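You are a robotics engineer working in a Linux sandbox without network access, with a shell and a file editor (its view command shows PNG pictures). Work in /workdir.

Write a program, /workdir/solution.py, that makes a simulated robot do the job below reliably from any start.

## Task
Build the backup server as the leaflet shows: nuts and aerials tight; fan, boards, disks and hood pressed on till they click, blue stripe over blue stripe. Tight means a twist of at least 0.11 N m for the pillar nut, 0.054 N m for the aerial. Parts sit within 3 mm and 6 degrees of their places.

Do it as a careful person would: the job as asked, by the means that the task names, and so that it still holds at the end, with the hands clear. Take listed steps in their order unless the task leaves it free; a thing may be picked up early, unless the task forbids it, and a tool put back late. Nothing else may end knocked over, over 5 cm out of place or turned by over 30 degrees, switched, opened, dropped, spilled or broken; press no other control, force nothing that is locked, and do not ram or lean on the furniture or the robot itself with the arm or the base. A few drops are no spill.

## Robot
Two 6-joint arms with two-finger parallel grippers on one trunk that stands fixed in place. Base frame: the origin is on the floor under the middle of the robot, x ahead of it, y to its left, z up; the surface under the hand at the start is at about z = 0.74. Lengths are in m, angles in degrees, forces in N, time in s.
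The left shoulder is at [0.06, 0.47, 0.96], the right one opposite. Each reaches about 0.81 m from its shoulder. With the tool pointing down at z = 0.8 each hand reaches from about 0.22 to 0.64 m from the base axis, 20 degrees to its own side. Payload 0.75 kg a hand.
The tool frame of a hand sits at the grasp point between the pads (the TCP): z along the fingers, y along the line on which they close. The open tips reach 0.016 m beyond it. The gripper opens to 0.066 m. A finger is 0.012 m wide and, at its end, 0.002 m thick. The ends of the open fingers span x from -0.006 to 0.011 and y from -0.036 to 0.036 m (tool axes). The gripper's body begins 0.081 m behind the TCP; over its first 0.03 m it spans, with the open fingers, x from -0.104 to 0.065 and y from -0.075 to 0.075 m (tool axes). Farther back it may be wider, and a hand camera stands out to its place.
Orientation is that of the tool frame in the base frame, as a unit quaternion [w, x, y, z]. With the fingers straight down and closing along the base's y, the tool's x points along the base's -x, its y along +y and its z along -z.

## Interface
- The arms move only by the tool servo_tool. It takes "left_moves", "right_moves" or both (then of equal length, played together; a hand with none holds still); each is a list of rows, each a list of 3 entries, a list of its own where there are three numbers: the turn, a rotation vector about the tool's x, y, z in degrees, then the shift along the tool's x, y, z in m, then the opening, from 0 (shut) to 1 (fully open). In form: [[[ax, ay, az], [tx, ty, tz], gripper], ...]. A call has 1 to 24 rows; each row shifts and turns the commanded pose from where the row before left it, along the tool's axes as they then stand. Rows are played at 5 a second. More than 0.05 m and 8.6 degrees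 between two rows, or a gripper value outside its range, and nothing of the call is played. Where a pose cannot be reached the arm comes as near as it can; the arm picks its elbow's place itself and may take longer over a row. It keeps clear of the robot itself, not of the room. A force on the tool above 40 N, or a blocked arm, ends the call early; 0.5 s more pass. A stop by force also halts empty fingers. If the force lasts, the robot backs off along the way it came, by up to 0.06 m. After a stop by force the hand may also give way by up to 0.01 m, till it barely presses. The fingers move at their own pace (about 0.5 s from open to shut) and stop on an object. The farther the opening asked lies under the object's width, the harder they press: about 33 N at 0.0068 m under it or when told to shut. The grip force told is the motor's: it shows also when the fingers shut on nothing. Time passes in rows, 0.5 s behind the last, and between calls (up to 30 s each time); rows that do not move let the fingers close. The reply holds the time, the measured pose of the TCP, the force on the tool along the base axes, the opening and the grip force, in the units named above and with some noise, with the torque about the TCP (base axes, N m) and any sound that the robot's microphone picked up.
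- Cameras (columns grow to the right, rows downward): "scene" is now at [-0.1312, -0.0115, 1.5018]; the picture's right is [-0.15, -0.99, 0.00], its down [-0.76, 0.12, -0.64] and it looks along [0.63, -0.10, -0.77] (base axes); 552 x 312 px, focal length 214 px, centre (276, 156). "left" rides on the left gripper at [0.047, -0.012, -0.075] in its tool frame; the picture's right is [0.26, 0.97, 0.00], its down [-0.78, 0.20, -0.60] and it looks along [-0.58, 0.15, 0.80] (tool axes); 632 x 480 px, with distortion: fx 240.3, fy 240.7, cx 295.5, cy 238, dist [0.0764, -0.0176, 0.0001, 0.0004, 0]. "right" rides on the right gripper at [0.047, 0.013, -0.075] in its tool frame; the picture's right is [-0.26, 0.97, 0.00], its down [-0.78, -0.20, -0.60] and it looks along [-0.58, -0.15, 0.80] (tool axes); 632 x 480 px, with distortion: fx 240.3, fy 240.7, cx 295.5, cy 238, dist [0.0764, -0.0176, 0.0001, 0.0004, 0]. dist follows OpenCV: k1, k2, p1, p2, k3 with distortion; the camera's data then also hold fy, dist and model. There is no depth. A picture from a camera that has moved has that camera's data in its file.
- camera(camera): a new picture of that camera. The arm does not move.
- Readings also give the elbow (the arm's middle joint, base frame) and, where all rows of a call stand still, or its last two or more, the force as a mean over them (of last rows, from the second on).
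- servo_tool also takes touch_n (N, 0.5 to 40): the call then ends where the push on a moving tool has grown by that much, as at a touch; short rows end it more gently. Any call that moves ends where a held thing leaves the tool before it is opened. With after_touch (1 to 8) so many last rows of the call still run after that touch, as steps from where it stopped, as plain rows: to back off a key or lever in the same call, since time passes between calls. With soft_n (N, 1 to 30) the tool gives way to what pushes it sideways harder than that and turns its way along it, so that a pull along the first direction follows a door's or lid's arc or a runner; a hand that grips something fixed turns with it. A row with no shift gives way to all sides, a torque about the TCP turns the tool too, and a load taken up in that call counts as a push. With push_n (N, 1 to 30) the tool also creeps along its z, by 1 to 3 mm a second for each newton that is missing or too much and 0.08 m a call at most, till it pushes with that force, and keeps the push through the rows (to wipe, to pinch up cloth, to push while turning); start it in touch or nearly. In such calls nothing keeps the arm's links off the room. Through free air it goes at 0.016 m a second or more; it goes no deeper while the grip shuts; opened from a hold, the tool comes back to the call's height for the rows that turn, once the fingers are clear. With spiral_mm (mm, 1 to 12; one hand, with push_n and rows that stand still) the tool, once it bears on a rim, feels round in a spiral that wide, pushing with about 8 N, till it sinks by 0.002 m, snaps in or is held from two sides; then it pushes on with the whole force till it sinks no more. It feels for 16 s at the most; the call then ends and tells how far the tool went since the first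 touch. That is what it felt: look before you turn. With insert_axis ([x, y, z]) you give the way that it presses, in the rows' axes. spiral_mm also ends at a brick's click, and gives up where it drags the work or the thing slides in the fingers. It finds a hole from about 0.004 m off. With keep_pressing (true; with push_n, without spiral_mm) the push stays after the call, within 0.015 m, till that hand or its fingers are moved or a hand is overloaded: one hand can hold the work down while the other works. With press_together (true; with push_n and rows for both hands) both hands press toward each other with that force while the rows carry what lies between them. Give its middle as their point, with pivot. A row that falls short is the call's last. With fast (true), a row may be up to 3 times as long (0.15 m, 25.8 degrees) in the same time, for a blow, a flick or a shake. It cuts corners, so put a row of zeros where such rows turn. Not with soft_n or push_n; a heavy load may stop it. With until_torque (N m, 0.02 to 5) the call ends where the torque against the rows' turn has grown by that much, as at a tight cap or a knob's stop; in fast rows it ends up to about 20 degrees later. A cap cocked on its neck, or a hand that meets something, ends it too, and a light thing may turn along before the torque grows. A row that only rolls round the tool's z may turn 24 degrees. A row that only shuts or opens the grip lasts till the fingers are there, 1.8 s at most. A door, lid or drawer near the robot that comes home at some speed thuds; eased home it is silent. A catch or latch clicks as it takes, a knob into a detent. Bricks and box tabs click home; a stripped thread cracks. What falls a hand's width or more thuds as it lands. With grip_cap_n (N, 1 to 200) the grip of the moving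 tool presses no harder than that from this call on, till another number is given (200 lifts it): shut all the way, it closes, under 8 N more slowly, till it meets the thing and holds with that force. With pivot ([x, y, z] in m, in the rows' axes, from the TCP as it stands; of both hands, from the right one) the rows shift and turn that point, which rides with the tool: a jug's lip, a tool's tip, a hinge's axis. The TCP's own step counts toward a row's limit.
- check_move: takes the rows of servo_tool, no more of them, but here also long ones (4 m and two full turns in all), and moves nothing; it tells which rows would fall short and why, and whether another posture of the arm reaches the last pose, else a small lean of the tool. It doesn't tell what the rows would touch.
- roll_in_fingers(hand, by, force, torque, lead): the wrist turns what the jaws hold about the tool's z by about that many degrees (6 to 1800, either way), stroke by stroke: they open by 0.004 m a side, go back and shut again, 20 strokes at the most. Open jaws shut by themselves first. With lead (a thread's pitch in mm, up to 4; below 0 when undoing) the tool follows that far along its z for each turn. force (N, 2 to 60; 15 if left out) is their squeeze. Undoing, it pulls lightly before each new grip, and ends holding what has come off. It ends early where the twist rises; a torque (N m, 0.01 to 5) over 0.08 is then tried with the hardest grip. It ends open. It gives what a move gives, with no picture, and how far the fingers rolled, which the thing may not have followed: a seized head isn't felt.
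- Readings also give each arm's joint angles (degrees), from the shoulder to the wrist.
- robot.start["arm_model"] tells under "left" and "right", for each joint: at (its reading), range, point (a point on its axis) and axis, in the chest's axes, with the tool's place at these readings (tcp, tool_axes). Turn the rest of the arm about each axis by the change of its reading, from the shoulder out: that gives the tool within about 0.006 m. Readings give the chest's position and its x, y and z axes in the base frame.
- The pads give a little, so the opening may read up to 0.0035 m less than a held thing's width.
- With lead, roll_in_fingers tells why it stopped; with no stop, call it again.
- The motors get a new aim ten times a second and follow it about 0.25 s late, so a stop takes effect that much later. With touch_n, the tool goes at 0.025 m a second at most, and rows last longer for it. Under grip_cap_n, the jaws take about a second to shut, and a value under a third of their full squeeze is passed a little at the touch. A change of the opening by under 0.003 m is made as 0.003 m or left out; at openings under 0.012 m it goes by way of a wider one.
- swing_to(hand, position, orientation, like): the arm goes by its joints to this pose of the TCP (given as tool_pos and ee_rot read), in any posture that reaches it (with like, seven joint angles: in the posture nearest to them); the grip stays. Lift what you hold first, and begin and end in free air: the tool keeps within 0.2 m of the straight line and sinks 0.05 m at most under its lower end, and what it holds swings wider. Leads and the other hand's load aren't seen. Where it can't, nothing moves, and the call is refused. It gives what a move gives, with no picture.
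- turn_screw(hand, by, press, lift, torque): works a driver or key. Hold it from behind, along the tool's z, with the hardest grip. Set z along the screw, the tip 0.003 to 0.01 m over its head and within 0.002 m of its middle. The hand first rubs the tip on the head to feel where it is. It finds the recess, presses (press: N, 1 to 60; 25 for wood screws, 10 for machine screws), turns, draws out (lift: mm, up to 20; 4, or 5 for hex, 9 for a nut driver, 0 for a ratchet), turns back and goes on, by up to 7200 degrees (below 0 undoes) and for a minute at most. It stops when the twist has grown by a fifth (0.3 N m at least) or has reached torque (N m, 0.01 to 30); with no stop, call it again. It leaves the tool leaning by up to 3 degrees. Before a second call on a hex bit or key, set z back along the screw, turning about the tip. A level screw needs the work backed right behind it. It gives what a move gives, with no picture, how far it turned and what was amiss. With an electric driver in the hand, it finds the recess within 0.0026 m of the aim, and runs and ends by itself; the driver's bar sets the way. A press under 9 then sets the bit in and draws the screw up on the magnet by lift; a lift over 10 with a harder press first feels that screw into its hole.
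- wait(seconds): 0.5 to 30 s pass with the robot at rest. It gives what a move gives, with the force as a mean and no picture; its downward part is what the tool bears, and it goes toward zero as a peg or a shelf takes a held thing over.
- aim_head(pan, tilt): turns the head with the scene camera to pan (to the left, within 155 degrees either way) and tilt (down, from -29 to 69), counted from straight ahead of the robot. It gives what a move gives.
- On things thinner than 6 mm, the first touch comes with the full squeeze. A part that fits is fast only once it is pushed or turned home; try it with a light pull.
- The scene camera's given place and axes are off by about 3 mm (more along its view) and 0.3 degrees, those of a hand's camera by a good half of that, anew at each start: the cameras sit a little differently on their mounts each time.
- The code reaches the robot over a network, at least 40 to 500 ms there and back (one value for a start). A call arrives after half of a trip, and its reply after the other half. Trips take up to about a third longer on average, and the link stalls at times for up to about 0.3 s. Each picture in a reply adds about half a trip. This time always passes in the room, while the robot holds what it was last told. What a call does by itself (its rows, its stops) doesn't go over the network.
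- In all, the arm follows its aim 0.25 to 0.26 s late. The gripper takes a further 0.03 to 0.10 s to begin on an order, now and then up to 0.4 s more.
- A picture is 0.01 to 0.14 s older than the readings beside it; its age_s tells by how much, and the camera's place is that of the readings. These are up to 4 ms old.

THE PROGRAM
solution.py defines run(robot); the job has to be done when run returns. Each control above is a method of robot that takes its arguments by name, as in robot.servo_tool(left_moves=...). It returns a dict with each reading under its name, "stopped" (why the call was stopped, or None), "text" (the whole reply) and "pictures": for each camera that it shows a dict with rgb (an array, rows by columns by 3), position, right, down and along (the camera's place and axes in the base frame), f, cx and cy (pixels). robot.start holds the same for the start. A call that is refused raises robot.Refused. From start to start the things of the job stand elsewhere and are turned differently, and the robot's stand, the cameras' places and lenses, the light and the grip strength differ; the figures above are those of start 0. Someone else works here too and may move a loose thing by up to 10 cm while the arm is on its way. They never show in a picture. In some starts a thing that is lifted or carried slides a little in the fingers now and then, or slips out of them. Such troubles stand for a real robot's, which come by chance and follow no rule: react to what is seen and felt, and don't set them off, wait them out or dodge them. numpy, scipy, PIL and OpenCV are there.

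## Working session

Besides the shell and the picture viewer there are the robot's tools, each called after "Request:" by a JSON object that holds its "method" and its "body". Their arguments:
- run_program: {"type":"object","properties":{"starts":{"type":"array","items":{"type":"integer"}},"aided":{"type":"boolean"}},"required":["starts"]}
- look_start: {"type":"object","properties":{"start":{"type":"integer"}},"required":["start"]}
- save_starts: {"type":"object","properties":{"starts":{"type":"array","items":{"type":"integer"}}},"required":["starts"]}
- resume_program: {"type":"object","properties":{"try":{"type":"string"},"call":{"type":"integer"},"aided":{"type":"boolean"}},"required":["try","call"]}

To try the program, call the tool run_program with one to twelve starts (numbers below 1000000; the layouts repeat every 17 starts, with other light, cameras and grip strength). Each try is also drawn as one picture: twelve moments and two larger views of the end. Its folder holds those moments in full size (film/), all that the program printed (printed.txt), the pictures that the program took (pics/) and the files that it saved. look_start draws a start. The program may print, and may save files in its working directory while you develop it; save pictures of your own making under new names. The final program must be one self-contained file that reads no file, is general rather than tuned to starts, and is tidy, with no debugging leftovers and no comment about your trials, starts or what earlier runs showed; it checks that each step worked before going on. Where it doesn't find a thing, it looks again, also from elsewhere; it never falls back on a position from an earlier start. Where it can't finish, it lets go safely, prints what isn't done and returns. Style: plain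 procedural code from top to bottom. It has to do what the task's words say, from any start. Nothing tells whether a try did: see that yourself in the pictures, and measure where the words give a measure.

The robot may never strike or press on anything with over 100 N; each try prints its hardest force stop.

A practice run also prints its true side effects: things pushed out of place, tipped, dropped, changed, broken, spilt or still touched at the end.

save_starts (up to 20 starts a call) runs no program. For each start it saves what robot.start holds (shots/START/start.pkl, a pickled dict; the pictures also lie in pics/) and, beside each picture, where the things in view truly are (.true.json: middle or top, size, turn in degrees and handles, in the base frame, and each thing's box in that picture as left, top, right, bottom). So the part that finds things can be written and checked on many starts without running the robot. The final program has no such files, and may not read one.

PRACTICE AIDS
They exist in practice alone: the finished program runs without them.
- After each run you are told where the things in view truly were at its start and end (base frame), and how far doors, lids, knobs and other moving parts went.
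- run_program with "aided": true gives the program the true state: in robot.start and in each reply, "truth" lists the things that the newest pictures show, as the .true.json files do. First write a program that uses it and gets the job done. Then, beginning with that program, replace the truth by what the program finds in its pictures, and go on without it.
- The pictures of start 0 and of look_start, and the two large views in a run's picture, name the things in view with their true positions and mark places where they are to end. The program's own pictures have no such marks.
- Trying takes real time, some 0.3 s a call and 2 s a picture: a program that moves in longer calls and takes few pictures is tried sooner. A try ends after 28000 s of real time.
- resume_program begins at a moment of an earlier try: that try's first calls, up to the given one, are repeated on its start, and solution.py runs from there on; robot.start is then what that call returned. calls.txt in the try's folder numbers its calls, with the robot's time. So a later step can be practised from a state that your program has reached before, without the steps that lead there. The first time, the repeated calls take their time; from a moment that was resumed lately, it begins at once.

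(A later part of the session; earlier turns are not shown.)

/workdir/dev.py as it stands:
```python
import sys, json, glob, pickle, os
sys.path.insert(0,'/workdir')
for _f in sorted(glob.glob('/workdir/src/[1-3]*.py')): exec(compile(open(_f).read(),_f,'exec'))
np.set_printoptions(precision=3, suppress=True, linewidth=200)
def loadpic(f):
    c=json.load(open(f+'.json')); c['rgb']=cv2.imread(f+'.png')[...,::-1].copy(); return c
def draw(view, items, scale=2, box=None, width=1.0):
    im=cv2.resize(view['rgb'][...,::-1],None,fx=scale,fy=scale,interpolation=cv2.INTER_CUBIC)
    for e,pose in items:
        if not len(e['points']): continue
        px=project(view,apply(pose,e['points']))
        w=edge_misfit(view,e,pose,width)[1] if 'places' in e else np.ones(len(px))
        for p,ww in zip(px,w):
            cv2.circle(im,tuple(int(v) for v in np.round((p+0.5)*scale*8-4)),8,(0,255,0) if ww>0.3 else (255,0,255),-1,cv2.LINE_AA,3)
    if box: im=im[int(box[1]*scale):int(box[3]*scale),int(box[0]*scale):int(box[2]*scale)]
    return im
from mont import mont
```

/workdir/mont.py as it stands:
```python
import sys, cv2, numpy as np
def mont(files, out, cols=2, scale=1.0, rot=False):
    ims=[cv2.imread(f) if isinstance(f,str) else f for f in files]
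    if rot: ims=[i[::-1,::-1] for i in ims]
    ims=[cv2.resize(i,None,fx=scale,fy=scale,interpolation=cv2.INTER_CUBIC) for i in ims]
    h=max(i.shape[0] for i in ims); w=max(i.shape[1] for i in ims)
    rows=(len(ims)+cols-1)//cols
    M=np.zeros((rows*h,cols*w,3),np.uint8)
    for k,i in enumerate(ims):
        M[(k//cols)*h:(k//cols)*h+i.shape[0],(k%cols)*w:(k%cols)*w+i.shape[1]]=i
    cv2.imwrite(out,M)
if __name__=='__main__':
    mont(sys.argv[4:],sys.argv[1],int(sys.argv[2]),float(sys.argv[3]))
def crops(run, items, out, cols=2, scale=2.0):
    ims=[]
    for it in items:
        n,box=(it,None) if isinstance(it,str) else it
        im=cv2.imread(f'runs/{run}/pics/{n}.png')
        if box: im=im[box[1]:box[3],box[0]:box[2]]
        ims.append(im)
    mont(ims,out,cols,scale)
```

```bash
cd /workdir && ls && wc -l src/* && cat exp/fitlog.py && cat exp/dev.py && cat exp/e_two.py
```

```text
allmock.sh
allplan.sh
an1.py
an2.py
an3.py
an4.py
an_mv.py
an_mv2.py
an_mv3.py
an_mv4.py
an_mv5.py
an_n.py
ba0.py
base_explore.py
build.py
c3.py
c4.py
c5.py
c6.py
c_case.py
c_case2.py
c_models.py
c_nut.py
c_nut2.py
c_nut3.py
c_parts.py
c_pts.py
c_pts2.py
cal2.py
calib.py
casefits.pkl
ckcam.py
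dev.py
ed.py
exp
fing0.py
fing1.py
fitsag.py
full.py
kerr.py
kin.py
lay.py
lg.sh
m.py
mock.py
models_p.py
mont.py
pics
plot.py
rp.py
runs
shots
solution.py
src
src_old
start0
sv.py
t1.py
t2.py
t3.py
t4.py
t_plan.py
t_search.py
tf.py
tf2.py
truth_tab.py
v
    80 src/10_geometry.py
    49 src/15_kinematics.py
   122 src/20_shapes.py
   117 src/25_parts.py
   230 src/30_vision.py
   162 src/35_world.py
   190 src/40_arms.py
   114 src/42_room.py
   155 src/45_looking.py
   295 src/47_search.py
   187 src/50_grips.py
    98 src/55_case.py
   140 src/60_handling.py
    64 src/65_ways.py
   218 src/70_fitting.py
    71 src/80_job.py
  2292 total
def rel(n,seat): t=off_seat(n,seat); return np.round(np.r_[t[:3]/MM,t[3:]/DEG],1)
def inhand(h): return tw(NODES[held_by(h)]['pose']@ARMS[h]['grip']['pose']) if held_by(h) else None
_roll=roll
def roll(h,angle,*a):
    r=_roll(h,angle,*a); log('     roll %.0f twist %.2f w %.1f'%(angle/DEG,twist_on(h),ARMS[h]['width']/MM)); return r
_push=push_down
def push_down(h,seat,height,force,*a):
    r=_push(h,seat,height,force,*a); n=held_by(h); log('     push to %.1f %dN ->'%(height/MM,force),rel(n,SEATS[n][1])[:3],np.round(r[3:]/DEG,1),state(h)); return r
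_watch=watch
def watch(h):
    n=held_by(h); a=rel(n,SEATS[n][1]); _watch(h); log('   WATCH',n,a,'->',rel(n,SEATS[n][1]))
_wrap('take_again',lambda h,n,*a:(state(h),np.round(between(h,n)[:3,3]/MM,1),truth(n)))
_wrap('line_up',lambda h,*a:inhand(h)); _wrap('find',lambda n:(np.round(pose_of(n)[:3,3]/MM),truth(n))); _wrap('lose'); _wrap('set_down'); _wrap('step_back')
_wrap('carry_case',lambda p:(tw(inverse(pose_of('case'))@p[-1]),truth('case')))
_look=look
def look(h,*n):
    v=_look(h,*n); k=held_by(h)
    if k=='case': T=pose_of(k); log('     carrying',np.round(np.r_[T[:3,3]/MM,heading(T)/DEG,T[2,:2]/DEG],1),inhand(h),'load %.1f'%ARMS[h]['load'],state(h),truth(k))
    elif k: log('     held',k,inhand(h),truth(k))
    return v
_move=move; MOVES=[]
def move(h,stops,pace=0.03,free=True):
    import inspect
    q0=ARMS[h]['joints'].copy(); sl=ARMS[h]['slack'].copy(); _move(h,stops,pace,free); a=ARMS[h]
    e=jacobian(h,stops[-1])[:3]@(a['joints']-stops[-1])
    with open('moves.pkl','ab') as f: pickle.dump(dict(n=_N[0],hand=h,start=([q0]+stops)[-2],q0=q0,goal=stops[-1],aim=a['aim'].copy(),got=a['joints'].copy(),slack=sl,load=a['load'],wrench=on_part(h,stops[-1],a['load']*Z),held=held_by(h),free=free,pace=pace,by=inspect.stack()[1].function),f)
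_build_in=build_in
def build_in(n):
    t=time.time(); c=_N[0]; r=_build_in(n); log('BUILT',n,r,'calls',_N[0]-c,'real %.0f'%(time.time()-t),truth(n)); save('done '+n); return r
_print=print
def print(*a): log('PRINT',*a); _print('[%d]'%_N[0],*a)
def say(*a): print(*a)
_wake=wake_arms
def wake_arms(r): _wake(Spy(r))
_survey=first_survey
def first_survey(): _survey(); save('survey')
# ---- development harness (not part of the final program)
import pickle, time, os
_LOG=[None]; _N=[0]; _TRUTH={}
KIND={'server case':'case','server hood':'hood','slotted holder':'card holder','peg holder':'peg holder','cooling fan':'fan','pillar nut':'nut','heat sink':'heat sink','processor':'processor','aerial':'aerial','hard disk':'disk','memory module':'memory','wireless card':'wireless card'}
np.set_printoptions(precision=2,suppress=True,linewidth=200)
def log(*a):
    if _LOG[0] is None: _LOG[0]=open('log.txt','a')
    _LOG[0].write(' '.join(map(str,('[%d]'%_N[0],)+a))+'\n'); _LOG[0].flush()
def say(*a): log(*a); print(*a)
def tw(T): t=to_twist(T); return np.round(np.r_[t[:3]/MM,t[3:]/DEG],1)
class Spy:
    def __init__(s,r): s.r=r; s.start=r.start; s.Refused=r.Refused
    def __getattr__(s,k):
        def f(**kw):
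            _N[0]+=1; rep=getattr(s.r,k)(**kw)
            if rep.get('truth') is not None and rep.get('pictures'): _TRUTH['now']=rep['truth']
            lines=[l for l in rep.get('text','').replace('. ','.\n').split('\n') if any(w in l.lower() for w in ('click','snap','thud','crack','sound','heard','left the','slid','slip'))]
            if rep.get('stopped') or lines: log('   <%s>'%k,rep.get('stopped'),lines)
            return rep
        return f
def save(tag):
    pickle.dump((NODES,DOUBT,ARMS,{k:v for k,v in SESSION.items() if k!='robot'},_N[0]),open('ck_%s.pkl'%tag.replace(' ','_'),'wb')); log('CHECKPOINT',tag,'call',_N[0])
def load(robot,path):
    n,d,a,s,c=pickle.load(open(path,'rb')); NODES.update(n); DOUBT[:]=d; ARMS.update(a)
    for h in HANDS:
        ARMS[h].setdefault('drift',np.zeros(6))
        if held_by(h): ARMS[h]['grip']=next(g for g in GRIPS[kind_of(held_by(h))] if np.allclose(g['pose'],ARMS[h]['grip']['pose']))
    pass; SESSION.update(dict(astray=set(),dim=set(),taken=set()),**s); SESSION.update(robot=Spy(robot),heard=""); _N[0]=c
def truth(name):
    ts=[t for t in _TRUTH.get('now',[]) if KIND.get(t['name'])==kind_of(name)]
    if not ts or name not in NODES: return None
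    c=apply(pose_of(name),(shape_of(name)['low']+shape_of(name)['high'])/2); t=min(ts,key=lambda t:norm(t['centre']-c))
    return 'true %s yaw %s tilt %s est-true %s'%(t['centre'],t['yaw'],t['tilt'],np.round((c-t['centre'])/MM,0))
_notice=notice; _take_view=take_view; _fit_thing=fit_thing; _LAST={}
def fit_thing(view,name,*a,**k):
    _LAST['fit']=f=_fit_thing(view,name,*a,**k); return f
def notice(view,name,*a,**k):
    r=_notice(view,name,*a,**k); f=_LAST['fit']
    if view.get('call')==_N[0] and not SESSION.get('quiet'):
        log('   see',name,r,f and 'share %.2f n %d surprise %.1f %s'%(f['share'],len(f['edges']['points']),f['surprise'],np.round(np.r_[f['twist'][:3]/MM,f['twist'][3:]/DEG],1)))
        if f:
            im=view.setdefault('drawn',cv2.resize(view['rgb'][...,::-1],None,fx=2,fy=2,interpolation=cv2.INTER_CUBIC)); e=f['edges']
            for p,w in zip(project(view,apply(f['pose'],e['points'])),edge_misfit(view,e,f['pose'],1.0)[1]):
                cv2.circle(im,tuple(int(v) for v in np.round((p+0.5)*16-4)),8,(0,255,0) if w>0.3 else (255,0,255),-1,cv2.LINE_AA,3)
            cv2.imwrite('see_%04d.jpg'%_N[0],im)
    return r
def take_view(hand):
    v=_take_view(hand); v['call']=_N[0]; return v
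def state(h): a=ARMS[h]; return 'F %s T %s w %.1f sq %.0f'%(a['force'],a['torque'],a['width']/MM,a['squeeze'])
def _wrap(fname,after=None):
    f=globals()[fname]
    def g(*a,**k):
        d=lambda x: x if isinstance(x,str) else ('lean %s w %.0f'%(x['lean'],x['width']/MM) if isinstance(x,dict) else (np.round(np.r_[x[:3,3]/MM,heading(x)/DEG,np.arccos(np.clip(x[2,2],-1,1))/DEG]).astype(int) if getattr(x,'shape',0)==(4,4) else (x if np.isscalar(x) else '.')))
        log(fname,*[d(x) for x in a]); t=time.time(); r=f(*a,**k)
        if after: log('  ',fname,'done %.0fs'%(time.time()-t),after(*a))
        return r
    globals()[fname]=g
_wrap('pick',lambda h,n,*a:(state(h),tw(NODES[n]['pose']@ARMS[h]['grip']['pose'])))
_wrap('put',lambda h,*a:state(h)); _wrap('let_go',lambda h,*a:state(h)); _wrap('plan_case_path',lambda *a:''); _wrap('next_hop',lambda *a:'')
def run(robot):
    wake_arms(robot); first_survey()
    for n in ('processor','heat sink'): build_in(n)
    withdraw()
```

```bash
cd /workdir && cat src/10_geometry.py src/15_kinematics.py src/20_shapes.py src/25_parts.py
```

```text
import numpy as np
import cv2
from scipy.spatial import ConvexHull
from scipy.spatial.transform import Rotation

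MM = 0.001
DEG = np.pi / 180
TABLE_Z = 0.74
HANDS = ("left", "right")
X, Y, Z = np.eye(3)


# ---------------------------------------------------------------- frames

def turn(axis, angle):
    """The rotation about a unit axis; an array of angles gives an array of rotations."""
    cross = np.array([[0, -axis[2], axis[1]], [axis[2], 0, -axis[0]], [-axis[1], axis[0], 0]])
    angle = np.asarray(angle)[..., None, None]
    return np.eye(3) + np.sin(angle) * cross + (1 - np.cos(angle)) * (cross @ cross)


def frame(R=np.eye(3), p=(0, 0, 0)):
    T = np.tile(np.eye(4), np.broadcast_shapes(np.shape(R)[:-2], np.shape(p)[:-1]) + (1, 1))
    T[..., :3, :3] = R
    T[..., :3, 3] = p
    return T


def shift(x=0.0, y=0.0, z=0.0):
    return frame(p=(x, y, z))


def spin(axis, angle):
    return frame(turn(axis, angle))


def flat(x, y, yaw, z=TABLE_Z):
    return frame(turn(Z, yaw), (x, y, z))


def above(pose, height):
    return shift(z=height) @ pose


def inverse(T):
    return frame(T[:3, :3].T, -T[:3, :3].T @ T[:3, 3])


def apply(T, points):
    return np.asarray(points) @ T[:3, :3].T + T[:3, 3]


def from_twist(v):
    return frame(Rotation.from_rotvec(v[..., 3:]).as_matrix(), v[..., :3])


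def to_twist(T):
    return np.r_[T[:3, 3], Rotation.from_matrix(T[:3, :3]).as_rotvec()]


def adjoint(T):
    """Takes a twist in the frame T to the same twist in T's parent frame."""
    R = T[:3, :3]
    return np.block([[R, np.cross(T[:3, 3], R.T).T], [np.zeros((3, 3)), R]])


def heading(T):
    return np.arctan2(T[1, 0], T[0, 0])


def wrap(angle):
    return (angle + np.pi) % (2 * np.pi) - np.pi


def norm(v):
    return np.linalg.norm(v, axis=-1)


def unit(v):
    return v / np.maximum(norm(v), 1e-12)[..., None]


# ---------------------------------------------------------------- the arm's build

SHOULDERS = {"left": np.array([0.06, 0.47, 0.96]), "right": np.array([0.06, -0.47, 0.96])}
JOINT_SIGNS = {"left": np.array([-1, 1, 1, -1, 1, -1]), "right": np.ones(6)}
JOINT_AXES = (Z, Y, Y, Z, Y, Z)
LINKS = ((0, 0, 0), (0, 0, 0), (0.0595, 0, 0.3), (0, 0, 0.3), (0, 0, 0), (0, 0, 0))
UPPER_ARM, ELBOW_OFFSET, FOREARM, HAND_LENGTH = np.hypot(0.0595, 0.3), np.arctan2(0.0595, 0.3), 0.3, 0.1998
JOINT_LOW = np.array([-150, -70, 33, -125, 12, -168]) * DEG
JOINT_HIGH = np.array([150, 68, 160, 125, 120, 168]) * DEG
STIFFNESS = np.array([43, 265, 227, 42, 45, 10.4])
DOWN = np.diag([-1.0, 1, -1])


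def joint_frames(hand, joints):
    frames = [frame(p=SHOULDERS[hand])]
    for axis, link, angle in zip(JOINT_AXES, LINKS, joints):
        frames.append(frames[-1] @ frame(turn(axis, angle), link))
    return frames[1:]


def tool_pose(hand, joints):
    return joint_frames(hand, joints)[-1] @ shift(z=HAND_LENGTH)


def jacobian(hand, joints):
    """Shift and turn of the TCP (base axes) for a turn of each joint."""
    frames = joint_frames(hand, joints)
    tcp = apply(frames[-1], HAND_LENGTH * Z)
    axes = np.array([T[:3, :3] @ axis for T, axis in zip(frames, JOINT_AXES)])
    return np.r_[np.cross(axes, tcp - [T[:3, 3] for T in frames]).T, axes.T]


def joints_for(hand, pose):
    """Joint angles for one pose of the tool or for an array of poses."""
    wrist = pose[..., :3, 3] - HAND_LENGTH * pose[..., :3, 2] - SHOULDERS[hand]
    bend = np.arccos(np.clip((norm(wrist) ** 2 - UPPER_ARM ** 2 - FOREARM ** 2) / (2 * UPPER_ARM * FOREARM), -1, 1))
    upper = (np.arctan2(norm(wrist[..., :2]), wrist[..., 2])
             - np.arctan2(FOREARM * np.sin(bend), UPPER_ARM + FOREARM * np.cos(bend)))
    waist = np.arctan2(wrist[..., 1], wrist[..., 0])
    rest = np.swapaxes(turn(Z, waist) @ turn(Y, upper + bend), -1, -2) @ pose[..., :3, :3]
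    return np.stack([waist, upper - ELBOW_OFFSET, bend + ELBOW_OFFSET, np.arctan2(rest[..., 1, 2], rest[..., 0, 2]),
                     np.arccos(np.clip(rest[..., 2, 2], -1, 1)), np.arctan2(rest[..., 2, 1], -rest[..., 2, 0])], -1)


def joint_room(joints):
    """How far the joint nearest to a limit is from it; below zero, the posture is out of reach."""
    return np.minimum(joints - JOINT_LOW, JOINT_HIGH - joints).min(-1)


# ---------------------------------------------------------------- solids

# Colour of a face that looks up, colour of one that looks sideways, and how far its brightness may stray.
LOOKS = {
    "table": ((175, 177, 170), (175, 177, 170), 25),
    "black": ((52, 52, 52), (20, 20, 20), 8),
    "board": ((38, 92, 58), (25, 70, 38), 8),
    "dark": ((22, 22, 22), (15, 15, 15), 5),
    "gold": ((195, 160, 70), (195, 160, 70), 10),
    "white": ((195, 193, 175), (75, 78, 62), 10),
    "blue": ((45, 72, 125), (18, 38, 68), 5),
    "red": ((150, 42, 42), (105, 25, 25), 10),
    "wood": ((180, 142, 98), (110, 80, 48), 10),
    "hood": ((122, 130, 143), (58, 58, 60), 10),
    "grey": ((78, 78, 78), (26, 26, 26), 8),
    "brass": ((165, 130, 35), (135, 105, 20), 30),
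    "steel": ((190, 190, 190), (115, 115, 112), 60),
    "lid": ((205, 205, 205), (40, 80, 52), 30),
    "azure": ((70, 100, 170), (30, 45, 90), 8),
    "fins": ((60, 60, 60), (105, 105, 102), 50),
    "chip": ((45, 42, 40), (45, 38, 30), 10),
    "green": ((62, 135, 90), (25, 70, 38), 12),
    "finger": ((22, 22, 22), (22, 22, 22), 10),
}


def block(x, y, half_x, half_y, z0, z1, look, seen=1.0):
    """A box, in mm. `seen` is the share of its edges to look for; with 0 it only hides what lies behind it."""
    return [dict(middle=np.array([x, y, (z0 + z1) / 2]) * MM, half=np.array([half_x, half_y, (z1 - z0) / 2]) * MM,
                 look=look, seen=seen, taper=None)]


def rod(x, y, radius, z0, z1, look, seen=1.0, taper=1.0):
    return [dict(block(x, y, radius, radius, z0, z1, look, seen)[0], taper=taper)]


def fence(x, y, half_x, half_y, wall, z0, z1, look):
    """Four walls round a rectangle with these outer measures."""
    return [solid for s in (-1, 1) for solid in
            block(x + s * (half_x - wall / 2), y, wall / 2, half_y, z0, z1, look)
            + block(x, y + s * (half_y - wall / 2), half_x - wall, wall / 2, z0, z1, look)]


def circle(count):
    angles = np.arange(count) * 2 * np.pi / count
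    return np.c_[np.cos(angles), np.sin(angles), np.zeros(count)]


def solid_corners(solid):
    if "corners" in solid:
        return solid["corners"]
    if solid["taper"] is None:
        corners = np.array([[x, y, z] for x in (-1, 1) for y in (-1, 1) for z in (-1, 1)])
    else:
        corners = np.r_[circle(14) - Z, circle(14) * solid["taper"] + Z]
    return solid["middle"] + corners * solid["half"]


def solid_edges(solid):
    """Points along the edges of a solid, and the step from each to the next."""
    if not solid["seen"]:
        return np.zeros((0, 3)), np.zeros((0, 3))
    half, points, steps = solid["half"], [], []
    if solid["taper"] is None:
        for a, b, c in ((0, 1, 2), (1, 2, 0), (2, 0, 1)):
            count = int(2 * half[a] / (1.5 * MM))
            along = np.outer((np.arange(count) + 0.5) * 2 / max(count, 1) - 1, np.eye(3)[a])
            for side in (np.eye(3)[b] * i + np.eye(3)[c] * j for i in (-1, 1) for j in (-1, 1)):
                points.append(along + side)
                steps.append(np.tile(np.eye(3)[a] * 2 / max(count, 1), (count, 1)))
    else:
        ring = circle(max(12, int(2 * np.pi * half[0] / (1.5 * MM))))
        for size, end in ((1.0, -Z), (solid["taper"], Z)):
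            points.append(ring * size + end)
            steps.append(np.cross(Z, ring) * size * 2 * np.pi / len(ring))
    return solid["middle"] + np.vstack(points) * half, np.vstack(steps) * half


def rod_outline(solid, eye):
    """Points along the two outlines of a rod, as seen from `eye`."""
    middle, half = solid["middle"], solid["half"]
    count = int(2 * half[2] / (1.5 * MM))
    apart = (eye - middle) / half
    slope, mean = (solid["taper"] - 1) / 2, (solid["taper"] + 1) / 2
    cosine = (mean + slope * apart[2]) / max(norm(apart[:2]), 1e-9)
    if count == 0 or abs(cosine) > 0.9:
        return np.zeros((0, 3)), np.zeros((0, 3))
    height = np.tile((np.arange(count) + 0.5) * 2 / count - 1, 2)[:, None]
    angle = np.arctan2(apart[1], apart[0]) + np.repeat([-1, 1], count) * np.arccos(cosine)
    out = np.c_[np.cos(angle), np.sin(angle), np.zeros(2 * count)]
    return middle + (out * (mean + slope * height) + Z * height) * half, (out * slope + Z) * half * 2 / count


def make_shape(solids):
    planes = [np.unique(ConvexHull(solid_corners(s)).equations.round(7), axis=0) for s in solids]
    edges = [solid_edges(s) for s in solids]
    corners = np.vstack([solid_corners(s) for s in solids])
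    return dict(solids=solids, planes=np.vstack(planes), first=np.cumsum([0] + [len(p) for p in planes])[:-1],
                points=np.vstack([e[0] for e in edges]), steps=np.vstack([e[1] for e in edges]),
                owner=np.concatenate([np.full(len(e[0]), i) for i, e in enumerate(edges)]),
                looks=np.array([np.hstack(LOOKS[s["look"]]) for s in solids], float),
                seen=np.array([s["seen"] for s in solids], float), low=corners.min(0), high=corners.max(0))


def hull(corners, look):
    """A convex solid round these corners (mm) that only hides things."""
    return [dict(corners=np.array(corners, float) * MM, look=look, seen=0, taper=None)]


def finger_shape(side):
    """A finger in the tool's axes, with its pad in the plane y = 0."""
    wedge = [(9, -0.3, 17.3), (-2.4, -0.3, 17.3), (9, 1.5, 17.3), (25.5, 1, -42), (21, 30, -45),
             (-24, 5, -45), (-22, 30, -45), (-15, -0.3, -56)]
    base = [(x, y, z) for y in (3.5, 26) for x, z in ((23, -40.5), (28.5, -45), (29.5, -51), (23, -72), (-25, -72), (-25, -45))]
    return make_shape([s for part in (wedge, base) for s in hull(np.array(part) * (1, side, 1), "finger")])


FINGERS = {side: finger_shape(side) for side in (-1, 1)}
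HAND_BODY = make_shape(block(0, 0, 30, 80, -111, -79, "finger", 0) + block(-21, 0, 88, 30, -130, -75, "finger", 0)
                       + block(0, 0, 45, 45, -250, -111, "finger", 0))


# ---------------------------------------------------------------- the parts, in mm, from the middle of their underside

SIDES = (-1, 1)


def case_solids():
    solids = block(0, 0, 98.5, 73.5, 2.3, 8.7, "black") + fence(0, 0, 94.6, 69.6, 2.2, 8.7, 21.3, "black")
    solids += block(0, 0, 92.4, 67.4, 8, 12.3, "board", 0) + block(0, -73.5, 30, 0.2, 5, 8.5, "blue")
    solids += block(-33, 0, 22.15, 22.15, 12.3, 16.9, "black") + block(-33, 0, 15.15, 15.15, 16.8, 17, "gold")
    for i in SIDES:
        for j in SIDES:
            solids += block(-33 + i * 20.9, j * 16.2, 1.25, 6, 17, 19.9, "black", 0)
            solids += block(-33 + i * 16.2, j * 20.9, 6, 1.25, 17, 19.9, "black", 0)
        solids += rod(-33, i * 44, 4.3, 12.3, 21.6, "brass", 0) + rod(-33, i * 44, 1.6, 21.6, 32.6, "steel")
    solids += fence(-68.1, -55, 17.85, 4.85, 2.55, 12.3, 19.5, "blue")
    for memory, disk in ((-79, 45), (13, 77)):
        solids += fence(memory, 0, 4.8, 37.7, 2.5, 12.3, 19.5, "white") + fence(disk, 0, 7.85, 53.2, 2.5, 12.3, 29.5, "black")
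    return solids


def hood_solids():
    solids = block(0, 0, 98.5, 73.5, 0, 86, "hood") + block(0, 0, 39.15, 7.1, 86, 103.4, "grey")
    for i in SIDES:
        solids += rod(i * 75, 52, 5, 86, 88.9, "brass", 0.4) + rod(i * 75, 52, 2.7, 88.9, 94.9, "brass")
    for x in np.linspace(-81.8, -16.75, 16):
        solids += block(x, -38.5, 1.05, 20.85, 86, 86.05, "grey", 0.25)
    return solids


def sink_solids():
    solids = block(0, 0, 23.2, 23.8, 0, 22, "fins")
    for x in np.linspace(-22.3, 22.3, 13):
        solids += block(x, 0, 0.9, 23.8, 22, 22.3, "steel", 0.15)
    for j in SIDES:
        solids += block(0, j * 24.7, 23, 0.8, 22.3, 25.9, "steel") + block(0, j * 37.6, 7.65, 14, 0, 4, "steel")
        solids += rod(0, j * 44, 2.85, 4, 4.05, "grey")
    return solids


def card_holder_solids():
    solids = block(0, 0, 45, 132.5, 0, 14, "wood") + fence(0, -112.6, 20, 6.6, 4, 14, 20.6, "wood")
    for i in SIDES:
        solids += fence(i * 22.2, -49.2, 6.6, 40.15, 4, 14, 20.6, "wood") + fence(i * 22.2, 68.3, 9.5, 55.1, 4, 14, 27.3, "wood")
    return solids


def peg_holder_solids():
    return (block(0, 0, 115, 25, 0, 14, "wood") + block(-87, 0, 12, 12, 14, 22, "wood", 0)
            + [s for x in (-39.5, 5.5, 50.5, 95.5) for s in rod(x, 0, 1.7, 14, 22, "wood", 0)])


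def memory_solids():
    return block(0, 0, 0.85, 35, 0, 30, "green") + [s for y in (-25.7, -8.57, 8.57, 25.7)
                                                    for s in block(0, y, 2.1, 6.45, 7.2, 26.9, "chip")]


SHAPES = {kind: make_shape(solids) for kind, solids in {
    "case": case_solids(),
    "hood": hood_solids(),
    "heat sink": sink_solids(),
    "card holder": card_holder_solids(),
    "peg holder": peg_holder_solids(),
    "memory": memory_solids(),
    "processor": block(0, 0, 19, 19, 0.4, 1, "board") + block(0, 0, 16, 16, 1, 4.7, "lid"),
    "fan": block(0, 0, 23, 23, 0, 12, "grey") + rod(0, 0, 20.9, 12, 12.05, "red", 0.5),
    "nut": rod(0, 0, 4.5, 0.2, 22.5, "brass") + rod(0, 0, 7.4, 22.5, 33.6, "brass"),
    "wireless card": block(0, 0, 15, 0.8, 0, 32, "azure") + block(0, 0, 11.2, 1.8, 7, 28.5, "steel"),
    "disk": block(0, 0, 5, 50, 0, 70, "steel") + block(0, 0, 5.05, 40.5, 52.7, 64.1, "red", 0.5),
    "aerial": rod(0, 0, 6.8, 0, 20.5, "black") + rod(0, 0, 6.25, 20.5, 84.3, "black", taper=0.63),
}.items()}


def at(x, y, z):
    return shift(x * MM, y * MM, z * MM)


# Where the holders keep their parts, and where the leaflet puts each part: (on what, where).
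STORES = {
    "processor": ("peg holder", at(-87.3, 0, 21.2)),
    "aerial 1": ("peg holder", at(50.5, 0, 14)),
    "aerial 2": ("peg holder", at(95.5, 0, 14)),
    "wireless card": ("card holder", at(0, -112.5, 13.6)),
    "memory 1": ("card holder", at(-22.2, -49.1, 13.6)),
    "memory 2": ("card holder", at(22.2, -49.1, 13.6)),
    "disk 1": ("card holder", at(-22.2, 68.5, 13.4)),
    "disk 2": ("card holder", at(22.2, 68.5, 13.4)),
}
SEATS = {
    "processor": ("case", at(-33, 0, 17)),
    "heat sink": ("case", at(-33, 0, 22)),
    "nut 1": ("case", at(-33, -44, 26)),
    "nut 2": ("case", at(-33, 44, 26)),
    "fan": ("heat sink", at(0, 0, 22.3)),
    "wireless card": ("case", at(-68.05, -55, 12.4)),
    "memory 1": ("case", at(-79, 0, 12.4)),
    "memory 2": ("case", at(13, 0, 12.4)),
    "disk 1": ("case", at(45, 0, 12.4)),
    "disk 2": ("case", at(77, 0, 12.4)),
    "hood": ("case", at(0, 0, 8.7)),
    "aerial 1": ("hood", at(-75, 52, 88.9)),
    "aerial 2": ("hood", at(75, 52, 88.9)),
}
RODS = ("nut", "aerial")
EDGE_ON = ("wireless card", "memory", "disk", "case")
HOLDERS = ("card holder", "peg holder")
LARGE = ("case", "hood") + HOLDERS
THINGS = ("case",) + HOLDERS + tuple(SEATS)


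def kind_of(name):
    return name.rstrip(" 12")


def shape_of(name):
    return SHAPES[kind_of(name)]
```

```bash
cd /workdir && cat src/30_vision.py src/35_world.py
```

```text
# ---------------------------------------------------------------- pictures

# Shadows change brightness but not colour, so a change of colour counts for more.
COLOUR_FIRST = (1.8 * np.eye(3) - 1.1 / 3).astype(np.float32)


def make_view(picture):
    image = cv2.GaussianBlur(picture["rgb"].astype(np.float32), (0, 0), 0.6)
    axes = Rotation.from_matrix(np.array([picture["right"], picture["down"], picture["along"]]).T).as_matrix()
    return dict(rgb=picture["rgb"], image=image, told=frame(axes, picture["position"]),
                focal=np.array([picture["f"], picture.get("fy", picture["f"])]),
                centre=np.array([picture["cx"], picture["cy"]]), dist=np.array(picture.get("dist", [0.0] * 5), float),
                gain=np.percentile(image[::4, ::4].reshape(-1, 3), 88, axis=0) / LOOKS["table"][0])


def project(view, points):
    """Pixels of points that are given in the camera's frame."""
    k1, k2, p1, p2, k3 = view["dist"]
    depth = np.maximum(points[..., 2], 1e-3)
    x, y = points[..., 0] / depth, points[..., 1] / depth
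    r2 = np.minimum(x * x + y * y, 3.5)
    scale = 1 + r2 * (k1 + r2 * (k2 + r2 * k3))
    return np.stack([x * scale + 2 * p1 * x * y + p2 * (r2 + 2 * x * x),
                     y * scale + 2 * p2 * x * y + p1 * (r2 + 2 * y * y)], -1) * view["focal"] + view["centre"]


def in_picture(view, pixels, margin=3):
    rows, columns = view["image"].shape[:2]
    return ((pixels >= margin) & (pixels < np.array([columns, rows]) - 1 - margin)).all(-1)


def sample(image, pixels):
    pixels = np.clip(pixels, -1e4, 1e4).astype(np.float32)
    return cv2.remap(image, pixels[..., 0], pixels[..., 1], cv2.INTER_LINEAR, borderMode=cv2.BORDER_REPLICATE)


def cast(rays, bodies, up):
    """What rays from the camera meet first: depth, colour and how far that may stray.

    bodies: (shape, pose in the camera's frame). up: the vertical in the camera's frame.
    """
    depth = np.full(len(rays), np.inf)
    colour = np.tile(np.array(LOOKS["table"][0], float), (len(rays), 1))
    stray = np.full(len(rays), float(LOOKS["table"][2]))
    for shape, pose in bodies:
        eye = inverse(pose)[:3, 3]
        ways = rays @ pose[:3, :3]
        ways[np.abs(ways) < 1e-9] = 1e-9
        a, b = (shape["low"] - eye) / ways, (shape["high"] - eye) / ways
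        near = np.flatnonzero(np.maximum(np.minimum(a, b).max(1), 0) < np.maximum(a, b).min(1))
        if not len(near):
            continue
        normals = shape["planes"][:, :3].astype(np.float32)
        facing = ways[near].astype(np.float32) @ normals.T
        facing[np.abs(facing) < 1e-9] = 1e-9
        reach = -(normals @ eye + shape["planes"][:, 3]).astype(np.float32) / facing
        entries = np.where(facing < 0, reach, -np.inf)
        enter = np.maximum.reduceat(entries, shape["first"], axis=1)
        leave = np.minimum.reduceat(np.where(facing > 0, reach, np.inf), shape["first"], axis=1)
        enter[(enter > leave) | (enter < 0)] = np.inf
        solid, hit = enter.argmin(1), enter.min(1)
        first = hit < depth[near]
        face = (entries[first] == hit[first, None]).argmax(1)
        level = np.clip(normals[face] @ (up @ pose[:3, :3]), 0, 1)[:, None]
        looks = shape["looks"][solid[first]]
        depth[near[first]] = hit[first]
        colour[near[first]] = looks[:, :3] * level + looks[:, 3:6] * (1 - level)
        stray[near[first]] = looks[:, 6]
    return depth, colour, stray


def visible_edges(view, shape, pose, bodies, up, spacing=4.0, most=500):
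    """Edge points of a shape that the picture should show, with the change of colour across each."""
    points, steps, owner = [shape["points"]], [shape["steps"]], [shape["owner"]]
    for i, solid in enumerate(shape["solids"]):
        if solid["seen"] and solid["taper"] is not None:
            outline = rod_outline(solid, inverse(pose)[:3, 3])
            points, steps, owner = points + [outline[0]], steps + [outline[1]], owner + [np.full(len(outline[0]), i)]
    points, steps, owner = np.vstack(points), np.vstack(steps), np.concatenate(owner)
    seen = apply(pose, points)
    pixels = project(view, seen)
    length = norm(project(view, apply(pose, points + steps)) - pixels)
    length *= in_picture(view, pixels) & (seen[:, 2] > 0.015)
    density = shape["seen"][owner]
    share = np.minimum(length / max(spacing, length @ density / (5 * most)), 1) * density
    keep = np.flatnonzero(np.diff(np.floor(np.cumsum(share)), prepend=0) > 0)
    rays = seen[keep] / seen[keep, 2:]
    clear = cast(rays, bodies, up)[0] > seen[keep, 2] - 0.4 * MM
    keep, rays = keep[clear], rays[clear]
    way = steps[keep] @ pose[:3, :3].T
    way = unit(way - rays * way[:, 2:])
    aside = np.c_[-way[:, 1], way[:, 0], np.zeros(len(way))] / view["focal"][0]
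    depth, colour, stray = (v.reshape(4, len(keep), *v.shape[1:]) for v in
                            cast(np.vstack([rays + aside * d for d in (-0.6, 0.6, -2, 2)]), bodies, up))
    sharp, wide, stray = colour[1] - colour[0], colour[3] - colour[2], np.hypot(stray[0], stray[1])
    change = (sharp + wide) / 2
    good = (norm(sharp) > 22) & (norm(change) > 22) & ((sharp * wide).sum(1) > 0.3 * norm(sharp) ** 2)
    good &= depth[:2].min(0) > seen[keep, 2] * 0.96
    good &= depth[2:].min(0) > seen[keep, 2] * 0.85
    keep = keep[good]
    return dict(points=points[keep], steps=steps[keep], owner=owner[keep], change=change[good] * view["gain"],
                signed=norm(change[good]) > 1.9 * stray[good])


def edge_pixels(view, edges, pose):
    pixels = project(view, apply(pose, edges["points"]))
    way = unit(project(view, apply(pose, edges["points"] + 0.2 * edges["steps"])) - pixels)
    return pixels, np.c_[-way[:, 1], way[:, 0]]


def edge_answer(edges, slope):
    """How well colour slopes (edge, trial, rgb) agree with the change expected at each edge; 1 is in full."""
    change, slope = edges["change"] @ COLOUR_FIRST, slope @ COLOUR_FIRST
    size = norm(change)[:, None]
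    along = np.einsum("etc,ec->et", slope, change) / size
    along = np.where(edges["signed"][:, None], along, np.abs(along))
    return np.maximum(along, 0) ** 2 / (norm(slope) + 1e-6) / (0.075 * size + 4)


def find_edges(view, edges, pose, reach):
    """Adds to `edges` the best few places across each at which the picture shows such a change."""
    pixels, normals = edge_pixels(view, edges, pose)
    offsets = np.arange(-reach - 1, reach + 1.01, 0.5)
    line = pixels[:, None] + offsets[:, None] * normals[:, None]
    way = np.c_[normals[:, 1], -normals[:, 0]][:, None]
    profile = sum(sample(view["image"], line + way * d) for d in (-1.0, 0.0, 1.0)) / 3
    answer = edge_answer(edges, profile[:, 2:] - profile[:, :-2])
    left, middle, right = answer[:, :-2], answer[:, 1:-1], answer[:, 2:]
    peaks = np.where((middle > left) & (middle >= right) & (middle > 0.25), middle, 0)
    places = offsets[2:-2] + 0.25 * (left - right) / np.minimum(left + right - 2 * middle, -1e-6)
    best = np.argsort(-peaks, axis=1)[:, :4]
    strength = np.take_along_axis(peaks, best, 1)
    edges.update(pixels=pixels, normals=normals, places=np.take_along_axis(places, best, 1),
                 strength=np.tanh(strength) * np.sqrt(strength / (strength[:, :1] + 1e-9)))


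def edge_misfit(view, edges, pose, width):
    """Each edge's distance to its likeliest match, its weight, and how a twist of the shape changes that distance."""
    seen = apply(pose, edges["points"])
    pixels = project(view, seen)
    gaps = edges["places"] - ((pixels - edges["pixels"]) * edges["normals"]).sum(1)[:, None]
    weights = edges["strength"] / (1 + (gaps / width) ** 2) ** 2
    best = weights.argmax(1)[:, None]
    slope = np.stack([((project(view, seen + axis * 1e-5) - pixels) * edges["normals"]).sum(1) / 1e-5
                      for axis in pose[:3, :3].T], 1)
    return (np.take_along_axis(gaps, best, 1)[:, 0], np.take_along_axis(weights, best, 1)[:, 0],
            np.c_[slope, np.cross(edges["points"], slope)])


def slopes(view):
    """Colour slopes along the columns and the rows, smoothed for a coarse search."""
    if "slopes" not in view:
        smooth = cv2.GaussianBlur(view["image"], (0, 0), 0.9)
        view["slopes"] = [cv2.Sobel(smooth, cv2.CV_32F, dx, 1 - dx, scale=0.18) for dx in (1, 0)]
    return view["slopes"]


def score_poses(view, edges, poses, most=130):
    """For each pose of the shape, the share of its edges that the picture bears out."""
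    edges = {key: value[::max(1, len(value) // most)] for key, value in edges.items()}
    scores = []
    for batch in np.array_split(np.asarray(poses, np.float32), len(poses) // 1500 + 1):
        seen = np.einsum("tij,ej->eti", batch[:, :3, :3], edges["points"], optimize=True) + batch[:, :3, 3]
        pixels = project(view, seen)
        way = np.einsum("tij,ej->eti", batch[:, :3, :3], edges["steps"], optimize=True)
        way = unit(way[..., :2] - seen[..., :2] * way[..., 2:] / seen[..., 2:])
        across, down = (sample(slope, pixels) for slope in slopes(view))
        answer = edge_answer(edges, down * way[..., :1] - across * way[..., 1:])
        scores.append((np.tanh(answer) * in_picture(view, pixels)).mean(0))
    return np.concatenate(scores)


def moved_poses(pose, twists):
    steps = np.tile(np.eye(4), (len(twists), 1, 1))
    steps[:, :3, :3] = Rotation.from_rotvec(twists[:, 3:]).as_matrix()
    steps[:, :3, 3] = twists[:, :3]
    return pose @ steps


def likely_twists(view, edges, pose, doubt, count=4):
    """Tries a grid over the three ways in which the doubt moves the edges most, and gives the best few twists."""
    values, vectors = np.linalg.eigh(doubt)
    root = vectors * np.sqrt(np.maximum(values, 0))
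    pixels, normals = edge_pixels(view, edges, pose)
    effect = np.stack([((project(view, apply(pose @ from_twist(way * 0.01), edges["points"])) - pixels) * normals).sum(1)
                       for way in root.T], 1) * 100
    sizes, ways = np.linalg.svd(effect / np.sqrt(len(effect)), full_matrices=False)[1:]
    pitch = max(1.3, (np.prod(np.maximum(6 * sizes[:3], 1.3)) / 9000) ** (1 / 3))
    axes = [np.arange(-int(3 * size / pitch), int(3 * size / pitch) + 1) * pitch for size in sizes[:3]]
    grid = np.stack(np.meshgrid(*axes), -1).reshape(-1, 3)
    grid = grid[norm(grid / sizes[:3]) <= 3.01]
    twists = (grid / sizes[:3]) @ ways[:3] @ root.T
    scores = score_poses(view, edges, moved_poses(pose, twists)) - 0.004 * norm(grid / sizes[:3]) ** 2
    best = []
    while len(best) < count and scores.max() > (0.8 * top if best else -1):
        i = scores.argmax()
        top = top if best else scores[i]
        best.append(twists[i])
        scores[norm(grid - grid[i]) < 2.2 * pitch] = -1
    return best


def settle_twist(view, edges, pose, twist, trust, reach):
    """Pulls the shape's edges onto the picture's. Gives the twist, what the picture says about it, and the share found."""
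    find_edges(view, edges, pose @ from_twist(twist), reach)
    worth = min(1.0, 150 / len(edges["points"])) / 0.7 ** 2
    for width in [w for w in (4, 3, 2, 1.5, 1.2, 1, 1) if w < reach]:
        gaps, weights, slope = edge_misfit(view, edges, pose @ from_twist(twist), width)
        told = slope.T @ (slope * weights[:, None]) * worth
        twist = twist + np.linalg.solve(told + trust, slope.T @ (weights * gaps) * worth - trust @ twist)
    return twist, told, weights.mean()


def fit_shape(view, shape, pose, doubt, bodies, up):
    """Finds a shape near `pose` (camera frame), with `doubt` the covariance of the twist that takes it to the truth."""
    edges = visible_edges(view, shape, pose, bodies + [(shape, pose)], up, spacing=3.0)
    if len(edges["points"]) < 12:
        return None
    trust = np.linalg.inv(doubt)
    trials = [settle_twist(view, dict(edges), pose, twist, trust, 5) for twist in likely_twists(view, edges, pose, doubt)]
    twist = max(trials, key=lambda t: t[2] - 0.003 * t[0] @ trust @ t[0])[0]
    found = pose @ from_twist(twist)
    edges = visible_edges(view, shape, found, bodies + [(shape, found)], up, spacing=3.0)
    if len(edges["points"]) < 12:
        return None
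    twist, told, share = settle_twist(view, edges, pose, twist, trust, 3)
    return dict(twist=twist, told=told, trust=trust, share=share, edges=edges, pose=pose @ from_twist(twist),
                surprise=np.sqrt(twist @ trust @ twist))


# ---------------------------------------------------------------- what is known of the room

# Hands, cameras and things hang in one tree of frames. One Kalman filter holds the doubt about all of them,
# and about the offsets of the joints, by which a hand truly lies some degrees from where it is read.

MOUNTS = {"left": from_twist(np.array([0.04705, -0.01249, -0.07465, -0.54422, -0.41868, 1.26413])),
          "right": from_twist(np.array([0.04719, 0.01224, -0.07577, -0.44837, -0.58196, 1.75971]))}
STATES = [hand + part for hand in HANDS for part in ("", " joints", " camera")] + list(THINGS)
SLOT = {name: slice(6 * i, 6 * i + 6) for i, name in enumerate(STATES)}
DOUBT = np.zeros((6 * len(STATES), 6 * len(STATES)))
NODES = {}


def spread(shifts, turns):
    """The covariance of a twist, from its deviations in mm and degrees."""
    return np.diag(np.r_[np.ones(3) * shifts * MM, np.ones(3) * turns * DEG] ** 2)


def spread_about(centre, shifts, turns):
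    """The same, where the deviations are given along and about the axes of the frame `centre`."""
    return adjoint(centre) @ spread(shifts, turns) @ adjoint(centre).T


WOBBLE = spread(0.9, 0.3)
MOUNT_DOUBT = spread((1.2, 1.2, 2.3), 0.22)
OFFSETS_DOUBT = np.diag((np.array([1.2, 0.5, 0.5, 2.5, 2.0, 2.5]) * DEG) ** 2)


def note(name, parent, pose, doubt):
    """Starts afresh with a thing that lies at `pose` in its parent's frame."""
    NODES[name] = dict(parent=parent, pose=pose)
    DOUBT[SLOT[name]] = DOUBT[:, SLOT[name]] = 0
    loosen(name, doubt)


def loosen(name, doubt):
    DOUBT[SLOT[name], SLOT[name]] += doubt


def pose_of(name):
    if name is None:
        return np.eye(4)
    node = NODES[name]
    if name in HANDS:
        return tool_pose(name, node["joints"] + node["offsets"]) @ node["pose"]
    return pose_of(node["parent"]) @ node["pose"]


def between(base, name):
    return inverse(pose_of(base)) @ pose_of(name)


def sway(name):
    """How the filter's states move a frame, as a twist in that frame."""
    slope = np.zeros((6, len(DOUBT)))
    if name is None:
        return slope
    node = NODES[name]
    if name in HANDS:
        slope[:, SLOT[name + " joints"]] = np.kron(np.eye(2), pose_of(name)[:3, :3].T) @ jacobian(name, node["joints"] + node["offsets"])
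    else:
        slope = adjoint(inverse(node["pose"])) @ sway(node["parent"])
    slope[:, SLOT[name]] += np.eye(6)
    return slope


def sway_between(base, name):
    return sway(name) - adjoint(between(name, base)) @ sway(base)


def doubt_between(base, name):
    slope = sway_between(base, name)
    return slope @ DOUBT @ slope.T


def learn(base, name, told, pull):
    """Takes in a measure of one frame from another: its information matrix, and that times the twist measured."""
    slope = sway_between(base, name)
    gain = DOUBT @ slope.T @ np.linalg.inv(np.eye(6) + told @ slope @ DOUBT @ slope.T)
    change = gain @ pull
    DOUBT[:] -= gain @ told @ slope @ DOUBT
    DOUBT[:] = (DOUBT + DOUBT.T) / 2
    for key, node in NODES.items():
        node["pose"] = node["pose"] @ from_twist(change[SLOT[key]])
    for hand in HANDS:
        NODES[hand]["offsets"] += change[SLOT[hand + " joints"]]


def insist(base, name, pose, doubt):
    """Takes in that a thing lies at `pose` in the frame of `base`, give or take `doubt`."""
    told = np.linalg.inv(doubt)
    learn(base, name, told, told @ to_twist(between(name, base) @ pose))


def attach(name, parent):
    """From now on the thing moves with this parent."""
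    change = np.eye(len(DOUBT))
    change[SLOT[name]] = sway_between(parent, name)
    DOUBT[:] = change @ DOUBT @ change.T
    NODES[name].update(pose=between(parent, name), parent=parent)


def reframe(name, offset):
    """Moves a thing's frame by this offset, with its doubt."""
    change = np.eye(len(DOUBT))
    change[SLOT[name], SLOT[name]] = adjoint(inverse(offset))
    DOUBT[:] = change @ DOUBT @ change.T
    NODES[name]["pose"] = NODES[name]["pose"] @ offset


def rides_on(name, base):
    return name == base or (name in NODES and rides_on(NODES[name]["parent"], base))


def root_of(name):
    """The thing that this one rides on and that itself stands on the table or is in a hand."""
    parent = NODES[name]["parent"]
    return root_of(parent) if parent in THINGS else name


def in_place(name):
    return name in NODES and NODES[name]["parent"] == SEATS[name][0]


def held_by(hand):
    return next((name for name in THINGS if name in NODES and NODES[name]["parent"] == hand), None)


def holder_of(name):
    return next((hand for hand in HANDS if held_by(hand) == name), None)


def other(hand):
    return HANDS[1 - HANDS.index(hand)]


def stand_at(hand, joints):
    """Notes new joint readings. The farther the hand has gone, the less its small stray is still the same."""
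    node = NODES[hand]
    gone = norm(to_twist(inverse(tool_pose(hand, node["joints"])) @ tool_pose(hand, joints)) * (1, 1, 1, 0.12, 0.12, 0.12))
    kept = np.exp(-(gone / 0.2) ** 1.5)
    DOUBT[SLOT[hand]] *= kept
    DOUBT[:, SLOT[hand]] *= kept
    loosen(hand, (1 - kept ** 2) * WOBBLE)
    node.update(joints=joints, pose=from_twist(kept * to_twist(node["pose"])))


def readings_for(hand, pose):
    """The joint readings at which the hand truly has this pose (or these poses)."""
    return joints_for(hand, pose @ inverse(NODES[hand]["pose"])) - NODES[hand]["offsets"]


def note_hands():
    NODES.clear()
    for hand in HANDS:
        note(hand, None, np.eye(4), WOBBLE)
        note(hand + " camera", hand, MOUNTS[hand], MOUNT_DOUBT)
        NODES[hand].update(joints=np.zeros(6), offsets=np.zeros(6))
        DOUBT[SLOT[hand + " joints"]] = DOUBT[:, SLOT[hand + " joints"]] = 0
        loosen(hand + " joints", OFFSETS_DOUBT)
```

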